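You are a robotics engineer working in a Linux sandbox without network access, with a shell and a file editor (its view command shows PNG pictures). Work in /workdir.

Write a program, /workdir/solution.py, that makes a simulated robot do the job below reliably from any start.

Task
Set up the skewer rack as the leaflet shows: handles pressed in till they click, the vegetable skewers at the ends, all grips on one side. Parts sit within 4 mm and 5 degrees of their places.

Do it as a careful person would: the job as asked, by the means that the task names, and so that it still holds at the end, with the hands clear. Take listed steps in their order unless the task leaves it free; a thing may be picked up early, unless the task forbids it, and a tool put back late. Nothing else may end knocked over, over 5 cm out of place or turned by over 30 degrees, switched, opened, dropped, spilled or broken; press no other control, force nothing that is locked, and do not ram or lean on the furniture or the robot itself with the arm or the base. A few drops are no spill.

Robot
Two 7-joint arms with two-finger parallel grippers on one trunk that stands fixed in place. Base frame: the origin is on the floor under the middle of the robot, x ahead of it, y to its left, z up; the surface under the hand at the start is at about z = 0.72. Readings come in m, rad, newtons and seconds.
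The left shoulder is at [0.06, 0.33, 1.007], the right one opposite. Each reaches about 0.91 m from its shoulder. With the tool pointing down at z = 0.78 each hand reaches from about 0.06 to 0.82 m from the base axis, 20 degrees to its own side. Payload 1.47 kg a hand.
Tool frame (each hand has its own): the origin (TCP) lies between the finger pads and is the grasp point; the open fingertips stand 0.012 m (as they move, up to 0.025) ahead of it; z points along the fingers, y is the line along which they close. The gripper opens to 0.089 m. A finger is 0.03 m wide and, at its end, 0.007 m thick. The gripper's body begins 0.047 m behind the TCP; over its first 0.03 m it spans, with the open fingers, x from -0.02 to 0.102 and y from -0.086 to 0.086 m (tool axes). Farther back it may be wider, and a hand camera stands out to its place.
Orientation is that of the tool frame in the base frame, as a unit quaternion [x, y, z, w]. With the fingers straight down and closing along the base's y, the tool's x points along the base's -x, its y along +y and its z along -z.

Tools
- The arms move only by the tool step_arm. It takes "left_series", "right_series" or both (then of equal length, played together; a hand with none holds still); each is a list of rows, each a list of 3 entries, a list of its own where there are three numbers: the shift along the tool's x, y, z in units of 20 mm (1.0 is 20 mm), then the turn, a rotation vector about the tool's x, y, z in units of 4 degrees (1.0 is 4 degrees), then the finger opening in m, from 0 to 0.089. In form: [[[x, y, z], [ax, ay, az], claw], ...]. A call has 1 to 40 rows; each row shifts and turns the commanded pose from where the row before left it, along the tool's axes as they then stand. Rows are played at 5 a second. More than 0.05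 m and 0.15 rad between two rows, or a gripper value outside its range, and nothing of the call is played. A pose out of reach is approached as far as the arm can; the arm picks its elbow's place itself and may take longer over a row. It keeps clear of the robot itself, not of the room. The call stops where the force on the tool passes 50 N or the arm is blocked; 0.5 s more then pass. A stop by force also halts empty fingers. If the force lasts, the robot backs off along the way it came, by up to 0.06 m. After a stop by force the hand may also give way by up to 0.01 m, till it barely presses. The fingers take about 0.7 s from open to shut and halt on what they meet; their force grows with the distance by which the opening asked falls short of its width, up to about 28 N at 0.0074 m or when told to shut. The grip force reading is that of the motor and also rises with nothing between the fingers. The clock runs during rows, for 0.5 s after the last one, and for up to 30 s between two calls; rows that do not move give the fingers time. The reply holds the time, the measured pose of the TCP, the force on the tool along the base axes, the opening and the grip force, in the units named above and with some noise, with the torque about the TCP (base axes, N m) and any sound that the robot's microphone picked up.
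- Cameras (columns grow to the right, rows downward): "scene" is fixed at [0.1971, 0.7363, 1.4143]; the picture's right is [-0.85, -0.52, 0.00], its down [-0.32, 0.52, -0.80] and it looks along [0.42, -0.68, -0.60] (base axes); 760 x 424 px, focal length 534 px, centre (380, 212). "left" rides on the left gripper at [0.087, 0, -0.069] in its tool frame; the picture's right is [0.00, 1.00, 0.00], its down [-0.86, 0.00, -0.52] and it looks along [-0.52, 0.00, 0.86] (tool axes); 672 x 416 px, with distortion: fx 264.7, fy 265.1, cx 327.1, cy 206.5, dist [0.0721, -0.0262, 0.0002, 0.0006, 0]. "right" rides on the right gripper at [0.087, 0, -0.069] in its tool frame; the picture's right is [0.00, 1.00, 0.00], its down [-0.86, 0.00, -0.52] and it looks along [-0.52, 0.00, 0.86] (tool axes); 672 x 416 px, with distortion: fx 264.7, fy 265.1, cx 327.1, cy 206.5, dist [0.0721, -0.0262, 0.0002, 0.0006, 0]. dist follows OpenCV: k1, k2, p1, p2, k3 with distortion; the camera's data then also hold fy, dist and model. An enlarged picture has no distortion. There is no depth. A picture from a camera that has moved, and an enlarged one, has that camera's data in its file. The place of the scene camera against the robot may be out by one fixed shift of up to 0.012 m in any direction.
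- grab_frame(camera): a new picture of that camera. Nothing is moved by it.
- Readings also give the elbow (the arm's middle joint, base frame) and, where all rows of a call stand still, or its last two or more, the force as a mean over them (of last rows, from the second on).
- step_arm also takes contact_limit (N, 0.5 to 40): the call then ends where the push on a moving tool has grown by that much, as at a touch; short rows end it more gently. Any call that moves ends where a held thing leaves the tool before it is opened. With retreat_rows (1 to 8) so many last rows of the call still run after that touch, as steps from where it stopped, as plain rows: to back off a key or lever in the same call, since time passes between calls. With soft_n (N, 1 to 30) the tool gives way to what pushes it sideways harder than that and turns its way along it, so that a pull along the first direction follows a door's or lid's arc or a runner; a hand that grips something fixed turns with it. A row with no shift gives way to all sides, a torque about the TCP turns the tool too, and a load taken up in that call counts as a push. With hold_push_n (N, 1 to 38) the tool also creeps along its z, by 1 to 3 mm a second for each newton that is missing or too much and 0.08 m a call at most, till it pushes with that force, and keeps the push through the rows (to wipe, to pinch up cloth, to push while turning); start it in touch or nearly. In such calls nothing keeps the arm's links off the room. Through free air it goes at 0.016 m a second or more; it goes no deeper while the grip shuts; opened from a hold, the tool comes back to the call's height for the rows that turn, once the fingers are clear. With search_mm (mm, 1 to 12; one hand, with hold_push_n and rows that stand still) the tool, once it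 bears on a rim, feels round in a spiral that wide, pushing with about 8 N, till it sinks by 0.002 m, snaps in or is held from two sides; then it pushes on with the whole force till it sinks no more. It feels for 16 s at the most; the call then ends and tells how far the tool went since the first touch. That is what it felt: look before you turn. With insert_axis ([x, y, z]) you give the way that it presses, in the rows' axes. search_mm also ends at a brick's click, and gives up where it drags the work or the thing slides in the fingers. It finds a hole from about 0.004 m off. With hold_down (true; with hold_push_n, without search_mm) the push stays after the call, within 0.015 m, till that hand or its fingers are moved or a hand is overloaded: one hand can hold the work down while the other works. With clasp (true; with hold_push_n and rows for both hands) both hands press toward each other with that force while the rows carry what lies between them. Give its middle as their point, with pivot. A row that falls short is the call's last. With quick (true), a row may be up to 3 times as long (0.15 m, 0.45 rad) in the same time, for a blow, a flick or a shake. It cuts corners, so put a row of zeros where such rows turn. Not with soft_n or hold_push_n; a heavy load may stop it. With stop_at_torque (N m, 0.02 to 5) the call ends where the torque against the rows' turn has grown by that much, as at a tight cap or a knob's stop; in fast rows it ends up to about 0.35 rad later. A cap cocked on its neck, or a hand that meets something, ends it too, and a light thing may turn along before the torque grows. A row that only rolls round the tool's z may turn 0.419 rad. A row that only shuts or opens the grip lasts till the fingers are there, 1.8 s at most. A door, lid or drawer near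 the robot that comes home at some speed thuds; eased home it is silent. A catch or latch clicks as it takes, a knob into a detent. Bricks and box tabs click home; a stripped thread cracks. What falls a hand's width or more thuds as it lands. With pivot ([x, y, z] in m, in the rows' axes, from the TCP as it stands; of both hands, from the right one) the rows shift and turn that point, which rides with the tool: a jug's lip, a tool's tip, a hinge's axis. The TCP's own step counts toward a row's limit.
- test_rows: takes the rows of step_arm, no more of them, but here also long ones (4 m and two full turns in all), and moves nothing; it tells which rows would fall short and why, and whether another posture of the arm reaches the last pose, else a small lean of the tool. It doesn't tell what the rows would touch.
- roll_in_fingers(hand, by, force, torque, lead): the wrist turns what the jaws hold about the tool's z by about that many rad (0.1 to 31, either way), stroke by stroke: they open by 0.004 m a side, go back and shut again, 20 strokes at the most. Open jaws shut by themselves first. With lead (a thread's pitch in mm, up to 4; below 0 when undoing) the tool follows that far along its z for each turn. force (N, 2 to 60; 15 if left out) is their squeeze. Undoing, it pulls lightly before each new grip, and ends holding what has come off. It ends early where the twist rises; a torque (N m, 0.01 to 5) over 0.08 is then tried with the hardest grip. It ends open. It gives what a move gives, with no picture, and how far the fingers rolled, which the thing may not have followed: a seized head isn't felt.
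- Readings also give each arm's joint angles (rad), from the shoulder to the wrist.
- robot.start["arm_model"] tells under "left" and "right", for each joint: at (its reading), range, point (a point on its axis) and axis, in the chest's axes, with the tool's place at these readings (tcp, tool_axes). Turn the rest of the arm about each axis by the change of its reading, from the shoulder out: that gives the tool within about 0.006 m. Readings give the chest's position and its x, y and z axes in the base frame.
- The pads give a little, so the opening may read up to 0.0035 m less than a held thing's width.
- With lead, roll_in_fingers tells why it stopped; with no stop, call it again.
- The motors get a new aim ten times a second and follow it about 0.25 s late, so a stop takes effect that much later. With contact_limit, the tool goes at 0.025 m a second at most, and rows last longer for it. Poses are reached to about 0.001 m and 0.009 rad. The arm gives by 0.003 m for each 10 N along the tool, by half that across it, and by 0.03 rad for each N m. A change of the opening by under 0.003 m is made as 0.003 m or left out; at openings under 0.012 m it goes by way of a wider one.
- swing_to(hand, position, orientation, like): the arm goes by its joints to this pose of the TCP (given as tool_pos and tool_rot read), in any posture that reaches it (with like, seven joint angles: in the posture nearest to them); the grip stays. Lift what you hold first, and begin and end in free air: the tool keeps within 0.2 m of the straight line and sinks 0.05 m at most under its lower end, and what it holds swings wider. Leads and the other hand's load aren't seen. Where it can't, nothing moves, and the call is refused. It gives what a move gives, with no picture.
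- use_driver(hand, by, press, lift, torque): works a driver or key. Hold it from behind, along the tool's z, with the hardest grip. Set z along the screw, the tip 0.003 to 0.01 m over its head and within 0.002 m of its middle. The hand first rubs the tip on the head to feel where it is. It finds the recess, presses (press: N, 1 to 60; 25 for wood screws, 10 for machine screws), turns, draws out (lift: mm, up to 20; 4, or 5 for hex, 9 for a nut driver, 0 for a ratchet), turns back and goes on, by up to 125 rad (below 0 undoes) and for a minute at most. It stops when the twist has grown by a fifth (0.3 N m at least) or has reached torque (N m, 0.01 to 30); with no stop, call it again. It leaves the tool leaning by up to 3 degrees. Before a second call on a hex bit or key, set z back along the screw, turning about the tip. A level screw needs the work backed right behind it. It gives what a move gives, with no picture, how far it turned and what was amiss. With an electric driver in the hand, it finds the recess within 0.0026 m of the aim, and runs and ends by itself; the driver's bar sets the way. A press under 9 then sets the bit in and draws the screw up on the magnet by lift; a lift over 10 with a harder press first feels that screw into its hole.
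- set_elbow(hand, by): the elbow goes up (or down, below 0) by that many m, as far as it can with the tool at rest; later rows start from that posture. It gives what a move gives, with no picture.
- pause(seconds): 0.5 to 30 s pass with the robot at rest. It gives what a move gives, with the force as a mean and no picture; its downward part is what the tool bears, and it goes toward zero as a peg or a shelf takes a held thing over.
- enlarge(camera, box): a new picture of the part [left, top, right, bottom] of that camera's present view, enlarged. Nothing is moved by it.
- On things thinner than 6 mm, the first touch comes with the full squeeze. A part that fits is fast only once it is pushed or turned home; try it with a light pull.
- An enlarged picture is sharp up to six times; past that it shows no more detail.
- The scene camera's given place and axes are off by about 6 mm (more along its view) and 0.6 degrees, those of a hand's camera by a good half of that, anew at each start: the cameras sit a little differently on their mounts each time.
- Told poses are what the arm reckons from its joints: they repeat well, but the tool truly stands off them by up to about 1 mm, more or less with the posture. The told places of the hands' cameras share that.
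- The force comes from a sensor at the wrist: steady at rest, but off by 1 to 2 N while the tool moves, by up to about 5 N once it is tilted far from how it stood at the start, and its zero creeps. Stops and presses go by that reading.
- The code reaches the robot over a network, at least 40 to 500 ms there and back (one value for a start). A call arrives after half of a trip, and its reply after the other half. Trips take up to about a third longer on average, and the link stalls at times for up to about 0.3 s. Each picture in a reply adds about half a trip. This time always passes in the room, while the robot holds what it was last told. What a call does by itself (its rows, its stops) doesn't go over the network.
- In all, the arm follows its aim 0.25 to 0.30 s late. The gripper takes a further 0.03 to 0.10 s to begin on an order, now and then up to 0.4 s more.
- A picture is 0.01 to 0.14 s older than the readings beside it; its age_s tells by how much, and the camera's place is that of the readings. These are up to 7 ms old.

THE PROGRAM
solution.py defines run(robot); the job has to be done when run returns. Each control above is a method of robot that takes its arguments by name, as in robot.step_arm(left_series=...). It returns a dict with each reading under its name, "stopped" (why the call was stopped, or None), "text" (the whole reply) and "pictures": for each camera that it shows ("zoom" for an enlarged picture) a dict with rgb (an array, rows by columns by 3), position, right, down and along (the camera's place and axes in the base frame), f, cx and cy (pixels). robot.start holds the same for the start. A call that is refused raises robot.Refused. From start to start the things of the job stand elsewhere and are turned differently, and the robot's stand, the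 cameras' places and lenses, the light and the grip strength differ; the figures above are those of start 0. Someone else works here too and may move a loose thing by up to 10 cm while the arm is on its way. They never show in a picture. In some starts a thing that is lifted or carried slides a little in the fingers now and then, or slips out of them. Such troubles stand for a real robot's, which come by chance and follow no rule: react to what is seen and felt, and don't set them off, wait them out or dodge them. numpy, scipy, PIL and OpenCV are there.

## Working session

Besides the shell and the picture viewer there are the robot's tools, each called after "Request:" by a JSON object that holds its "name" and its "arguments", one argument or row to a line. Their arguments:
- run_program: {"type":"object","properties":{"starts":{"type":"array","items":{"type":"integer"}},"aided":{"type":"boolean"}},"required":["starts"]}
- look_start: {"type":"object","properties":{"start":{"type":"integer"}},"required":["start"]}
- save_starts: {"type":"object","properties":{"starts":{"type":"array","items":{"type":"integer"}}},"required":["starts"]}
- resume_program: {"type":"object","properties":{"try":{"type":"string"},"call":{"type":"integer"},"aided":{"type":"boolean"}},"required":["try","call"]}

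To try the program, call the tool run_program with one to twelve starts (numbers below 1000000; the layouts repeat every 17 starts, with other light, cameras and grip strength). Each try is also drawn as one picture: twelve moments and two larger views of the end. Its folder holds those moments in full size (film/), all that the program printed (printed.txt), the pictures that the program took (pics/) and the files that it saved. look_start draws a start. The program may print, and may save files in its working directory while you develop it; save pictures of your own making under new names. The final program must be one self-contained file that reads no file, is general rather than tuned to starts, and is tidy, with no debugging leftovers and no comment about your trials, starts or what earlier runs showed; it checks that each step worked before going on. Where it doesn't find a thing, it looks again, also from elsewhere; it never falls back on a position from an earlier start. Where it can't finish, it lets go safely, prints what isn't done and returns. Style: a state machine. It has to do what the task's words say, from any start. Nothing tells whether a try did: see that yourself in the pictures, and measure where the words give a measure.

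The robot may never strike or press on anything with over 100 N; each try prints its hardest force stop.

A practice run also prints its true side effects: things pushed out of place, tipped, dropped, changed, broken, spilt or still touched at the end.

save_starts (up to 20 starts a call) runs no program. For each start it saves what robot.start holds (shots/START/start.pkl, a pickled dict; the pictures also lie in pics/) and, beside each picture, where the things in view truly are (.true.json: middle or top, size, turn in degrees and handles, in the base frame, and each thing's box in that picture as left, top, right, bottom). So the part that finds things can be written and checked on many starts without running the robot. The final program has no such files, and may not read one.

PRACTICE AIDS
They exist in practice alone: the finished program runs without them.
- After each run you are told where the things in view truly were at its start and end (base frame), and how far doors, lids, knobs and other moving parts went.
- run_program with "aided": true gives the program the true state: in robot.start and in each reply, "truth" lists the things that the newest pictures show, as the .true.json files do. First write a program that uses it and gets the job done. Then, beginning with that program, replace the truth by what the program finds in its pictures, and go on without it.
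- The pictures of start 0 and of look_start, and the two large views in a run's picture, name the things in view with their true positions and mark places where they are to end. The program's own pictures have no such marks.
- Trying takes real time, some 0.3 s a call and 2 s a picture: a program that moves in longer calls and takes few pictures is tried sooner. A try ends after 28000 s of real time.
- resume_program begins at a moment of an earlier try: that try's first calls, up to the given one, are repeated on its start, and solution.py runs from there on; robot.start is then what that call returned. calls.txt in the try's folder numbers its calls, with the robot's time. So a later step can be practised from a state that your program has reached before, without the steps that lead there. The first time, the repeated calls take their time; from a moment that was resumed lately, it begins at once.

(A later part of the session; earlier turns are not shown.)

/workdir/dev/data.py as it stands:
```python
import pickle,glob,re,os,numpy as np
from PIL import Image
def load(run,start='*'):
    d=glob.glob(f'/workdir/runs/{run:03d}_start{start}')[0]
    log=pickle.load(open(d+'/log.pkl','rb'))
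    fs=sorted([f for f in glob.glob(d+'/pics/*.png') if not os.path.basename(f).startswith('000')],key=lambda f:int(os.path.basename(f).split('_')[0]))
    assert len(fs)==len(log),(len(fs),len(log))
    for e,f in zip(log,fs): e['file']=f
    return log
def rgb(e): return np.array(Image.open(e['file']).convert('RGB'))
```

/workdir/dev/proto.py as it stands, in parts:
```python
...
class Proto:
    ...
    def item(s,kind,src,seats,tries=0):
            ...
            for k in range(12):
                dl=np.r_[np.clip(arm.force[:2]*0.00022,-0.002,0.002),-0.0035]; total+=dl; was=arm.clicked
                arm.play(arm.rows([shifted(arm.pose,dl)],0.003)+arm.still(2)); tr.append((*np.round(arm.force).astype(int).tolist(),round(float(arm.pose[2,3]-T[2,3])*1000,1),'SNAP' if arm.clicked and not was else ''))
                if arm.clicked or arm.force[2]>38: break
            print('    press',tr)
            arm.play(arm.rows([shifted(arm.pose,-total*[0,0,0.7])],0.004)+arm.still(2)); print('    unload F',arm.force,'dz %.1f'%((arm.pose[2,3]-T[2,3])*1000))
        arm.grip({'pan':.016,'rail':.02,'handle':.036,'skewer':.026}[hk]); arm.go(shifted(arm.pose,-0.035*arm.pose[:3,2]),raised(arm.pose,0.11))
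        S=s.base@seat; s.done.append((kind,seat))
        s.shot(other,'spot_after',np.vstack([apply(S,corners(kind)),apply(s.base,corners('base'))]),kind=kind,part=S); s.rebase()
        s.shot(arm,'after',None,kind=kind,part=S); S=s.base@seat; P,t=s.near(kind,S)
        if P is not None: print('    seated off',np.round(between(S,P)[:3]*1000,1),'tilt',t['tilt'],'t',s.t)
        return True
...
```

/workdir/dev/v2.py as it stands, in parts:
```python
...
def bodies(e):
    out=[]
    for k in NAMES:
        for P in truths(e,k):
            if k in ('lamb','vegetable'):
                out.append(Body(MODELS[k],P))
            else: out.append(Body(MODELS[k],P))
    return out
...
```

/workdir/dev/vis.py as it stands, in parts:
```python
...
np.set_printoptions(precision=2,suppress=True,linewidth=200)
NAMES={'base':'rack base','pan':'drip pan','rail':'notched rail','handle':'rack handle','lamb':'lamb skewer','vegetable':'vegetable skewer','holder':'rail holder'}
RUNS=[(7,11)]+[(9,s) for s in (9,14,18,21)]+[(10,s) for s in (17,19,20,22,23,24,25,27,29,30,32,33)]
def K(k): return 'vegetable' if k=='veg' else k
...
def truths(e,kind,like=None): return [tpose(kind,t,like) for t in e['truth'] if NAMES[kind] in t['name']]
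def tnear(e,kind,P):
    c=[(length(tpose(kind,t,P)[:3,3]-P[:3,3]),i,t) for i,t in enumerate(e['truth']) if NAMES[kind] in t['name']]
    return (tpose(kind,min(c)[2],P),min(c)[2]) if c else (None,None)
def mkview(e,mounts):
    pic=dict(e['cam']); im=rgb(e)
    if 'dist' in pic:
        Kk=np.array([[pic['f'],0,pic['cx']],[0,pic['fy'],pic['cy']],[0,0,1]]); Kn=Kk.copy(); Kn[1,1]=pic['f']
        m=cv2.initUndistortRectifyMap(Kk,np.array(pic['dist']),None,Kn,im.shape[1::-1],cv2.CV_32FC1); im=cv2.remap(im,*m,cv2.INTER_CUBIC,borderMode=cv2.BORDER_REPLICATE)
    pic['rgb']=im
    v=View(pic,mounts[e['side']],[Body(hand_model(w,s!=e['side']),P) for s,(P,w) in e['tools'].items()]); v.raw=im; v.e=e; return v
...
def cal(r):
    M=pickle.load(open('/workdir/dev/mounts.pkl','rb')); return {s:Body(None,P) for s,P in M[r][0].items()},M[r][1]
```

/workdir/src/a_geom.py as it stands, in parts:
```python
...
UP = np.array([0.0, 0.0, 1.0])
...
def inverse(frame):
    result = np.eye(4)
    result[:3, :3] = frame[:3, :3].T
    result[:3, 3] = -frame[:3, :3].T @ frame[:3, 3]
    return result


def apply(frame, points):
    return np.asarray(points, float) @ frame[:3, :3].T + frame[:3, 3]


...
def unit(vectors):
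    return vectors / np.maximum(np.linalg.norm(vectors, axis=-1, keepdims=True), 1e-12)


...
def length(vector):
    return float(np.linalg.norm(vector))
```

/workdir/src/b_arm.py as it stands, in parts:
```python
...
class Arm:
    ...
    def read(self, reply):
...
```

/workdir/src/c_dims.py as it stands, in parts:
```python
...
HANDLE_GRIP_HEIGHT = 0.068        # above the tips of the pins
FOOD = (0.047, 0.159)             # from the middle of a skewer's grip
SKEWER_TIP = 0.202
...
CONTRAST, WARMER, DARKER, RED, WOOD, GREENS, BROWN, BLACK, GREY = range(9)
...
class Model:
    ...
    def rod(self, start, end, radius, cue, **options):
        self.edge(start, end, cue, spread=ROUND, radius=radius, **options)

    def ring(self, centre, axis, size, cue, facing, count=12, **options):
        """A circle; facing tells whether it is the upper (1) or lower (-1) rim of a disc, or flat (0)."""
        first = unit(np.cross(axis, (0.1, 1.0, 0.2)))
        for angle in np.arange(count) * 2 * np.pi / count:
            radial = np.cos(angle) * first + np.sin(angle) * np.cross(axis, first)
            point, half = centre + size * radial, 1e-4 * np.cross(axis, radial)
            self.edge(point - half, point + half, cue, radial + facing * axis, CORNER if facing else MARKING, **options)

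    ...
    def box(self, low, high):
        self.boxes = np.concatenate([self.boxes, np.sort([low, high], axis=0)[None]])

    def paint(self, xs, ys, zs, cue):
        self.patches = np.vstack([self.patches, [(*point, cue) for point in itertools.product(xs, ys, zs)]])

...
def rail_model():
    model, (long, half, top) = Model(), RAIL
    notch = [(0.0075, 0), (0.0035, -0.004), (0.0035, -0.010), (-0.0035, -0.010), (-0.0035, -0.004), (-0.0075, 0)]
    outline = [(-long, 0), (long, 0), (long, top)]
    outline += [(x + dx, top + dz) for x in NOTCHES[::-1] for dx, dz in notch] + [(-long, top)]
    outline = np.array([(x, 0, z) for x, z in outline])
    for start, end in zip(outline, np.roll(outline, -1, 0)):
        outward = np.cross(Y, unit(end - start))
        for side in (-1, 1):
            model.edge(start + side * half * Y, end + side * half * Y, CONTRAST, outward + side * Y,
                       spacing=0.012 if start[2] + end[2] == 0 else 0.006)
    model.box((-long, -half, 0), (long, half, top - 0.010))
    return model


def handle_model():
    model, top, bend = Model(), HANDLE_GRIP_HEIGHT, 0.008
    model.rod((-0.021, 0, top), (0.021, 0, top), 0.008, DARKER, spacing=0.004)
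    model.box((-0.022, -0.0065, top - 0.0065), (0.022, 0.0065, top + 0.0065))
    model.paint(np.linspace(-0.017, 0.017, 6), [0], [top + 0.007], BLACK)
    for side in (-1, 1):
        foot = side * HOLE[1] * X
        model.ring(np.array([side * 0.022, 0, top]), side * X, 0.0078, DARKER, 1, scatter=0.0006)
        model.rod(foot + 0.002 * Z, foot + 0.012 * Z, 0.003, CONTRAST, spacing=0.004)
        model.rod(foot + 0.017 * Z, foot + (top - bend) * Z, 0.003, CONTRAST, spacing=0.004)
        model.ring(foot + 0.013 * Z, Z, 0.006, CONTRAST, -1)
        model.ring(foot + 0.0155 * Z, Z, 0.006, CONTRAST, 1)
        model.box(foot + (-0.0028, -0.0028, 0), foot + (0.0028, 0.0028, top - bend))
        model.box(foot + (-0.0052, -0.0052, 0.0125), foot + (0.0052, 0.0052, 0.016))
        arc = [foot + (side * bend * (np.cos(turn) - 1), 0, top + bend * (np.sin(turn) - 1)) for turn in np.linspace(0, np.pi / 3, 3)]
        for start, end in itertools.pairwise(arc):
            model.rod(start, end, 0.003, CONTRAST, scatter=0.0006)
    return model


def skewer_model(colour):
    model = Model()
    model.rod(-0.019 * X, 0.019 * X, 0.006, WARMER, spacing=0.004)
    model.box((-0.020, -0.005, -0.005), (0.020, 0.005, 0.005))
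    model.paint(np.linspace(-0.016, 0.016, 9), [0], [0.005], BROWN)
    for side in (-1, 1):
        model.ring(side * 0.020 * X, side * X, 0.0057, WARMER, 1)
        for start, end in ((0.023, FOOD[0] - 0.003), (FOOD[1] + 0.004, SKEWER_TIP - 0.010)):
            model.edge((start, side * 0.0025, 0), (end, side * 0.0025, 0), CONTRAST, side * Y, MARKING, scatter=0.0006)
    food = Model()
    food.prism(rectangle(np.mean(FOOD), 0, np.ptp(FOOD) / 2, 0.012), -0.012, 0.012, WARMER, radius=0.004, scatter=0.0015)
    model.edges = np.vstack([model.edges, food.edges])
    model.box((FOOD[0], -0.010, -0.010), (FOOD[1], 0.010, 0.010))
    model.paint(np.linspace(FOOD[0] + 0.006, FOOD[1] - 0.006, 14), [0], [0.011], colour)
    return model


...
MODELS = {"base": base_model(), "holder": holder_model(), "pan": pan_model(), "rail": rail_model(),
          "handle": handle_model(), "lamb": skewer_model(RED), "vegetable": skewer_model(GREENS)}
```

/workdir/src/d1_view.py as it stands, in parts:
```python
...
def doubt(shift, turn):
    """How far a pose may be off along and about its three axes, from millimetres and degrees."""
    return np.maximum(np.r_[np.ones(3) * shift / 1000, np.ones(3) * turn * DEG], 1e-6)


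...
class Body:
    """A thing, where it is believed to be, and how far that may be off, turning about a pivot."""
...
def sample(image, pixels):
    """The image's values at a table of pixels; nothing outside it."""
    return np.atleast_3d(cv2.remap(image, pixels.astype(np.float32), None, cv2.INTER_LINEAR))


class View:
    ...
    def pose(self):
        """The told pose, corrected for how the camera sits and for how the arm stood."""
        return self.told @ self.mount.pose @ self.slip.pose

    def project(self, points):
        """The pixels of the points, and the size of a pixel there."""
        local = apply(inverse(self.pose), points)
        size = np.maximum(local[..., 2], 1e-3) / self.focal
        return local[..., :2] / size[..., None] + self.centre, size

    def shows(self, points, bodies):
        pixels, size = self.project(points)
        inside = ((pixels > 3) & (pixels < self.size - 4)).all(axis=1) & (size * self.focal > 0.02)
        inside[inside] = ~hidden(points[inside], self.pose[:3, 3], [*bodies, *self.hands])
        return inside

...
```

View /workdir/v/a.png

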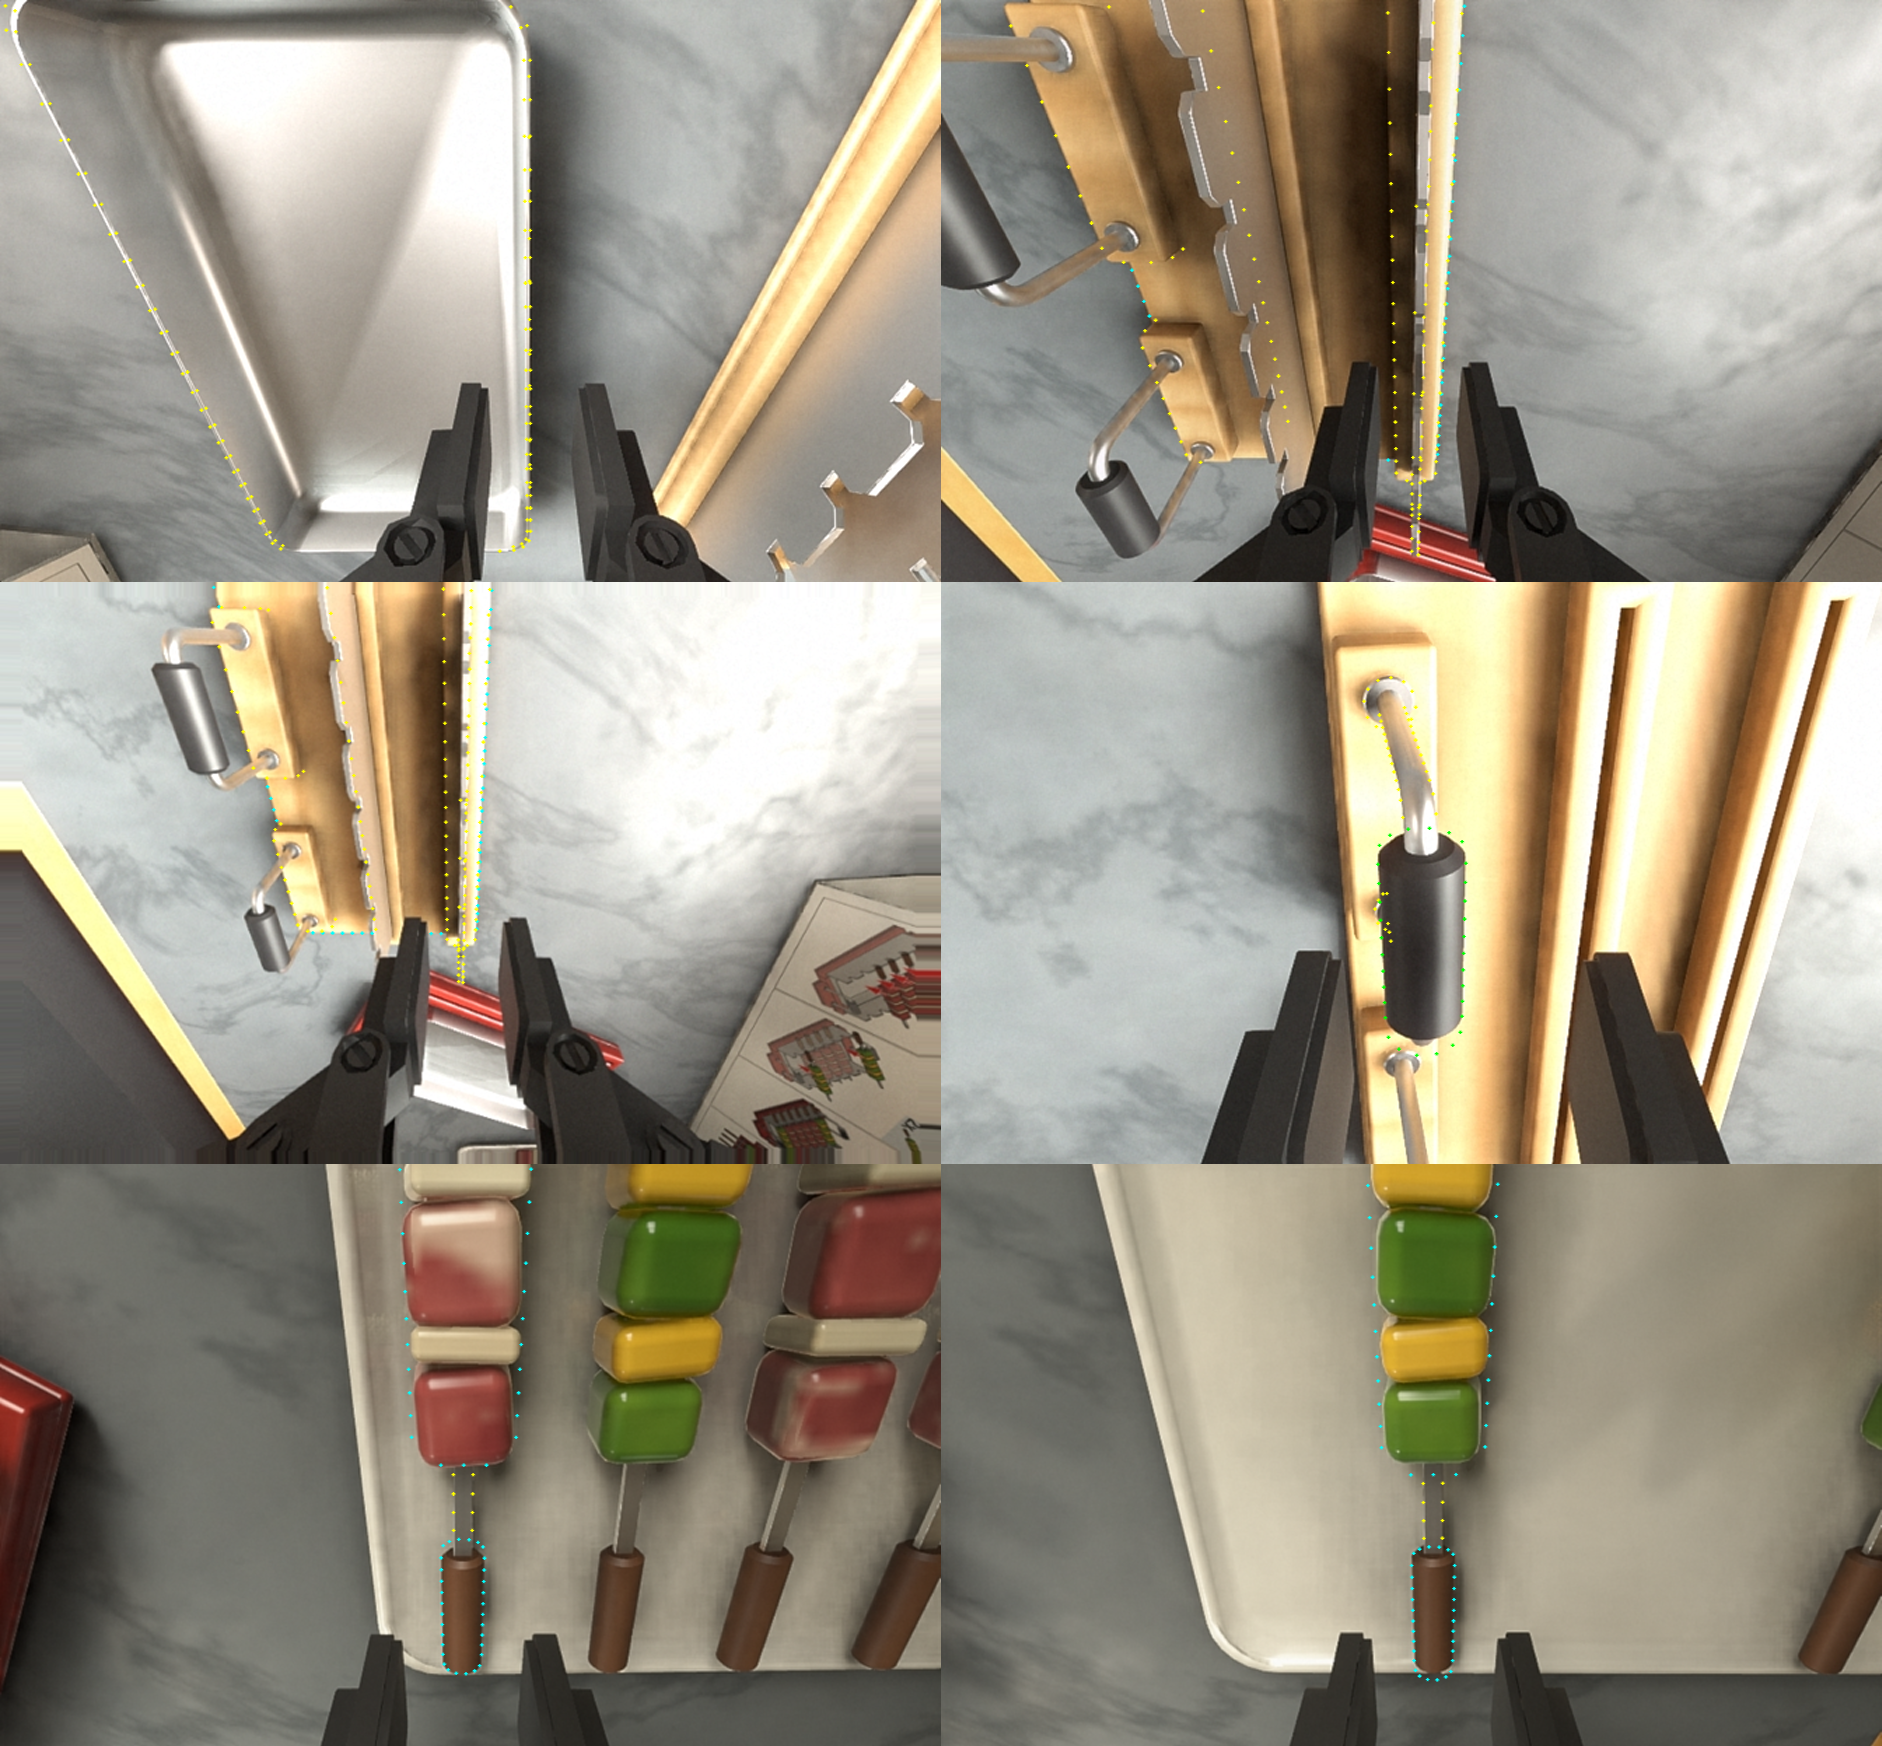

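```bash
cd /workdir/dev && cat > v4.py <<'E'
from vis import *
def rect(v,P,ax,ay,xr,yr,off,res):
    xs=np.arange(xr[0],xr[1],res)+res/2; ys=np.arange(yr[1],yr[0],-res)-res/2
    G=xs[None,:,None]*ax+ys[:,None,None]*ay+off
    return sample(v.raw.astype(np.float32),v.project(apply(P,G))[0])
def grid(im,xr,yr,res,stepm=0.005):
    im=np.clip(im,0,255).astype(np.uint8).copy()
    for x in np.arange(np.ceil(xr[0]/stepm),np.floor(xr[1]/stepm)+1)*stepm:
        u=int(round((x-xr[0])/res-.5)); big=round(x*1000)%10==0
        for y in np.arange(np.ceil(yr[0]/stepm),np.floor(yr[1]/stepm)+1)*stepm: cv2.circle(im,(u,int(round((yr[1]-y)/res-.5))),1,(0,255,255),-1)
        if big: cv2.putText(im,str(round(x*1000)),(u-12,12),0,.42,(255,255,0))
    for y in np.arange(np.ceil(yr[0]/.01),np.floor(yr[1]/.01)+1)*.01: cv2.putText(im,str(round(y*1000)),(0,int((yr[1]-y)/res)+4),0,.42,(255,255,0))
    return im
A={k:[] for k in('lamb','vegetable','handle','rail','lamb_side')}
spec={'lamb':(X,Y,(-.026,.21),(-.017,.017),0*Z,.000125),'vegetable':(X,Y,(-.026,.21),(-.017,.017),0*Z,.000125),'lamb_side':(X,Y,(-.026,.21),(-.017,.017),0*Z,.000125),'handle':(X,Z,(-.045,.045),(-.005,.082),0*Z,.000125),'rail':(X,Z,(-.015,.115),(.025,.068),0*Z,.000125)}
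for r in RUNS:
    L=load(*r); m,B=cal(r)
    for i,e in enumerate(L):
        k=K(e.get('kind'))
        if e['tag']=='pick110' and k in('lamb','vegetable'):
            T=tnear(e,k,e['part'])[0]
            if T is None: continue
            v=mkview(e,m); b=Body(MODELS[k],T,doubt((0,2,0),(0,0,1.5))); fit([v],[b]); A[k].append(rect(v,b.pose,*spec[k]))
        if e['tag']=='spot_after' and k in('handle','rail','lamb'):
            v=mkview(e,m); base=Body(MODELS['base'],e['base'],doubt((2,2,0),(0,0,1))); v.slip.spread=doubt(.5,.1)
            seats=[Body(MODELS[K(kk)],e['base']@q) for kk,q in e['done']]
            fit([v],[base],seats); P=base.pose@e['done'][-1][1]
            T,t=tnear(e,k,P)
            if T is None or t['tilt']>1 or length(T[:3,3]-P[:3,3])>.002: continue
            d=unit(apply(inverse(P),v.pose[:3,3]))
            if k=='lamb': A['lamb_side'].append(rect(v,P,*spec['lamb']))
            elif abs(d[1])>.55:
                if d[1]>0: P=P@pose(yaw=np.pi)
                s=list(spec[k]); 
                if k=='rail': s[4]=-.0015*Y
                A[k].append(rect(v,P,*s))
ims={k:grid(np.median(a,0)*(1.5 if k in('handle','rail') else 1.15),spec[k][2],spec[k][3],spec[k][5]) for k,a in A.items()}; print({k:len(a) for k,a in A.items()})
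W=ims['lamb'].shape[1]; low=np.zeros((ims['handle'].shape[0],W,3),np.uint8); low[:,:ims['handle'].shape[1]]=ims['handle']; rr=ims['rail']; low[:rr.shape[0],-rr.shape[1]:]=rr
Image.fromarray(np.vstack([ims['lamb'],ims['vegetable'],ims['lamb_side'],low])).save('/workdir/v/a.png')
E
python v4.py
```

```text
{'lamb': 68, 'vegetable': 35, 'handle': 17, 'rail': 17, 'lamb_side': 55}
```

View /workdir/v/a.png

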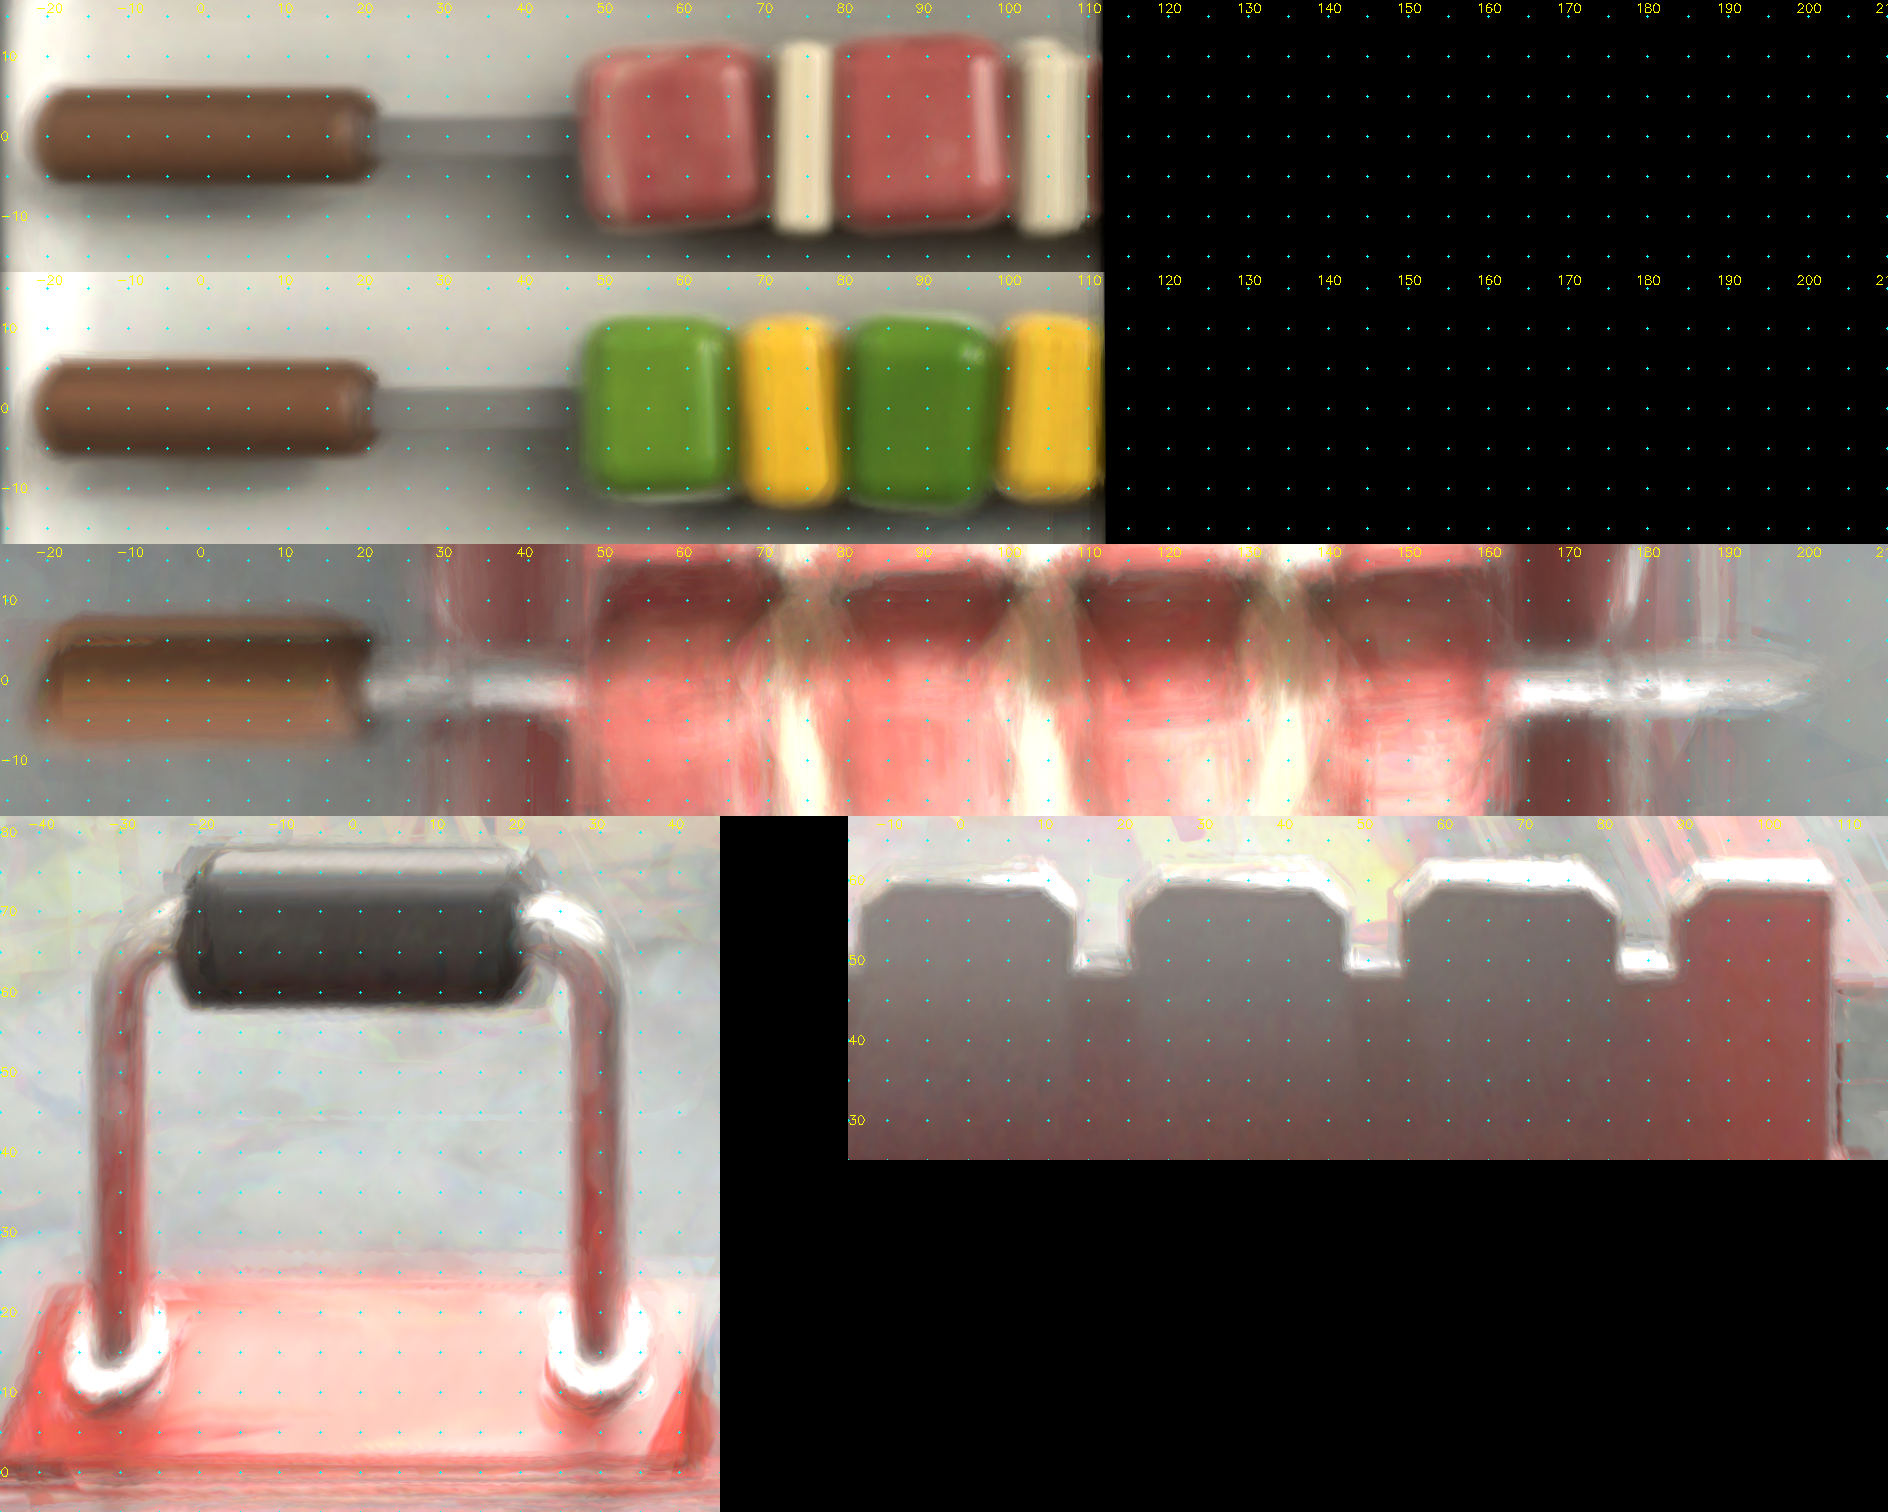

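```bash
cd /workdir && python - <<'E'
s=open('src/c_dims.py').read()
s=s.replace("notch = [(0.0075, 0), (0.0035, -0.004), (0.0035, -0.010), (-0.0035, -0.010), (-0.0035, -0.004), (-0.0075, 0)]","notch = [(0.007, 0), (0.0034, -0.0036), (0.0034, -0.011), (-0.0034, -0.011), (-0.0034, -0.0036), (-0.007, 0)]")
s=s.replace("(long, half, top - 0.010))","(long, half, top - 0.011))")
s=s.replace("model.rod((-0.021, 0, top), (0.021, 0, top), 0.008, DARKER, spacing=0.004)","model.rod((-0.019, 0, top), (0.019, 0, top), 0.008, DARKER, spacing=0.004)")
s=s.replace("model.box((-0.022, -0.0065, top - 0.0065), (0.022, 0.0065, top + 0.0065))","model.box((-0.021, -0.0065, top - 0.0065), (0.021, 0.0065, top + 0.0065))")
s=s.replace("model.ring(np.array([side * 0.022, 0, top]), side * X, 0.0078, DARKER, 1, scatter=0.0006)","model.ring(np.array([side * 0.018, 0, top]), side * X, 0.005, DARKER, 1, radius=0.003, scatter=0.0005)")
s=s.replace("model.rod(-0.019 * X, 0.019 * X, 0.006, WARMER, spacing=0.004)","model.rod(-0.018 * X, 0.018 * X, 0.006, WARMER, spacing=0.004)")
s=s.replace("model.ring(side * 0.020 * X, side * X, 0.0057, WARMER, 1)","model.ring(side * 0.018 * X, side * X, 0.004, WARMER, 1, radius=0.002)")
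s=s.replace("np.ptp(FOOD) / 2, 0.012), -0.012, 0.012, WARMER, radius=0.004","np.ptp(FOOD) / 2, 0.011), -0.011, 0.011, WARMER, radius=0.004")
s=s.replace("model.paint(np.linspace(FOOD[0] + 0.006, FOOD[1] - 0.006, 14), [0], [0.011], colour)","model.paint(np.linspace(0.057, 0.149, 4), (-0.005, 0, 0.005), [0.011], colour)")
s=s.replace("FOOD = (0.047, 0.159) ","FOOD = (0.047, 0.160) ")
open('src/c_dims.py','w').write(s)
E
cd dev && cat > col.py <<'E'
from vis import *
D={}
for r in RUNS:
    L=load(*r); m,B=cal(r); H=[P for e in L[:5] for P in truths(e,'holder')][-1]
    for i,e in enumerate(L):
        k=K(e.get('kind')); bs=[]
        if e['tag'] in('survey',): bs=[('base',B),('holder',H)]+[(kk,P) for kk in('pan','handle','lamb','vegetable') for P in truths(e,kk)]+[('rail',P) for P in truths(e,'rail')]
        elif e['tag']=='calib': bs=[('base',B)]
        elif e['tag']=='pick110':
            bs=[(k,tnear(e,k,e['part'])[0])]
            if k=='handle': bs.append(('holder',H))
        elif e['tag']=='spot_after' and k in('lamb','vegetable','handle'): bs=[(k,e['part'])]
        if not bs: continue
        v=mkview(e,m); bodies=[Body(MODELS[kk],P) for kk,P in bs if P is not None]
        for (kk,_),b in zip(bs,bodies):
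            if not len(b.model.patches): continue
            p=apply(b.pose,b.model.patches[:,:3]); ok=v.shows(p+0.001*UP,[o for o in bodies if o is not b]); c=sample(v.rgb,v.project(p)[0][None])[0]
            for cue in np.unique(b.model.patches[:,3]): D.setdefault((kk,int(cue)),[]).append(c[ok&(b.model.patches[:,3]==cue)])
        if e['tag']=='survey':
            p=apply(B,[[x,y,0] for x in(-.1,0,.1) for y in(-.12,.12)]); ok=v.shows(p,bodies); D.setdefault(('table',0),[]).append(sample(v.rgb,v.project(p)[0][None])[0][ok])
        if e['tag']=='pick110' and k=='lamb':
            p=apply(bodies[0].pose,[[x,y,-.012] for x in(0,.03) for y in(-.018,.018)]); ok=v.shows(p,bodies); D.setdefault(('platter',0),[]).append(sample(v.rgb,v.project(p)[0][None])[0][ok])
for k,a in D.items():
    c=np.vstack(a).astype(np.float32); h=cv2.cvtColor(c[None],cv2.COLOR_RGB2HSV)[0]; hue=(h[:,0]+180)%360-180
    q=[2,10,50,90,98]; print('%-16s %5d'%(k,len(c)),'H',np.percentile(hue,q).round(),'S',np.percentile(h[:,1],q),'V',np.percentile(h[:,2],q))
E
python col.py
```

```text
('base', 3)       6636 H [ 2.  4.  5.  8. 13.] S [0.14 0.28 0.7  0.76 0.78] V [0.51 0.59 0.77 0.97 1.  ]
('holder', 4)     3835 H [29. 31. 35. 51. 60.] S [0.08 0.22 0.41 0.51 0.57] V [0.26 0.48 0.89 1.   1.  ]
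('pan', 8)        1006 H [-169.  -91.   37.   68.  147.] S [0.   0.   0.05 0.12 0.16] V [0.33 0.42 0.76 1.   1.  ]
('handle', 7)      953 H [-167. -148.   28.   64.  124.] S [0.01 0.02 0.06 0.13 0.16] V [0.23 0.26 0.32 0.44 0.65]
('lamb', 3)       2980 H [ 1.  3.  6. 15. 28.] S [0.05 0.31 0.51 0.57 0.6 ] V [0.34 0.43 0.66 0.96 1.  ]
('lamb', 6)       2640 H [21. 22. 23. 25. 30.] S [0.23 0.34 0.47 0.53 0.57] V [0.24 0.3  0.42 0.57 0.68]
('vegetable', 5)  1525 H [67. 76. 84. 89. 92.] S [0.09 0.55 0.67 0.71 0.73] V [0.28 0.35 0.52 0.79 1.  ]
('vegetable', 6)  1298 H [21. 22. 23. 25. 30.] S [0.22 0.36 0.47 0.53 0.56] V [0.23 0.31 0.44 0.58 0.66]
('table', 0)       221 H [-177. -164.   55.  161.  175.] S [0.01 0.02 0.04 0.09 0.13] V [0.31 0.37 0.54 0.68 0.74]
('platter', 0)     272 H [ 32.  35.  44. 102. 132.] S [0.01 0.04 0.11 0.15 0.19] V [0.38 0.48 0.68 0.9  1.  ]
```

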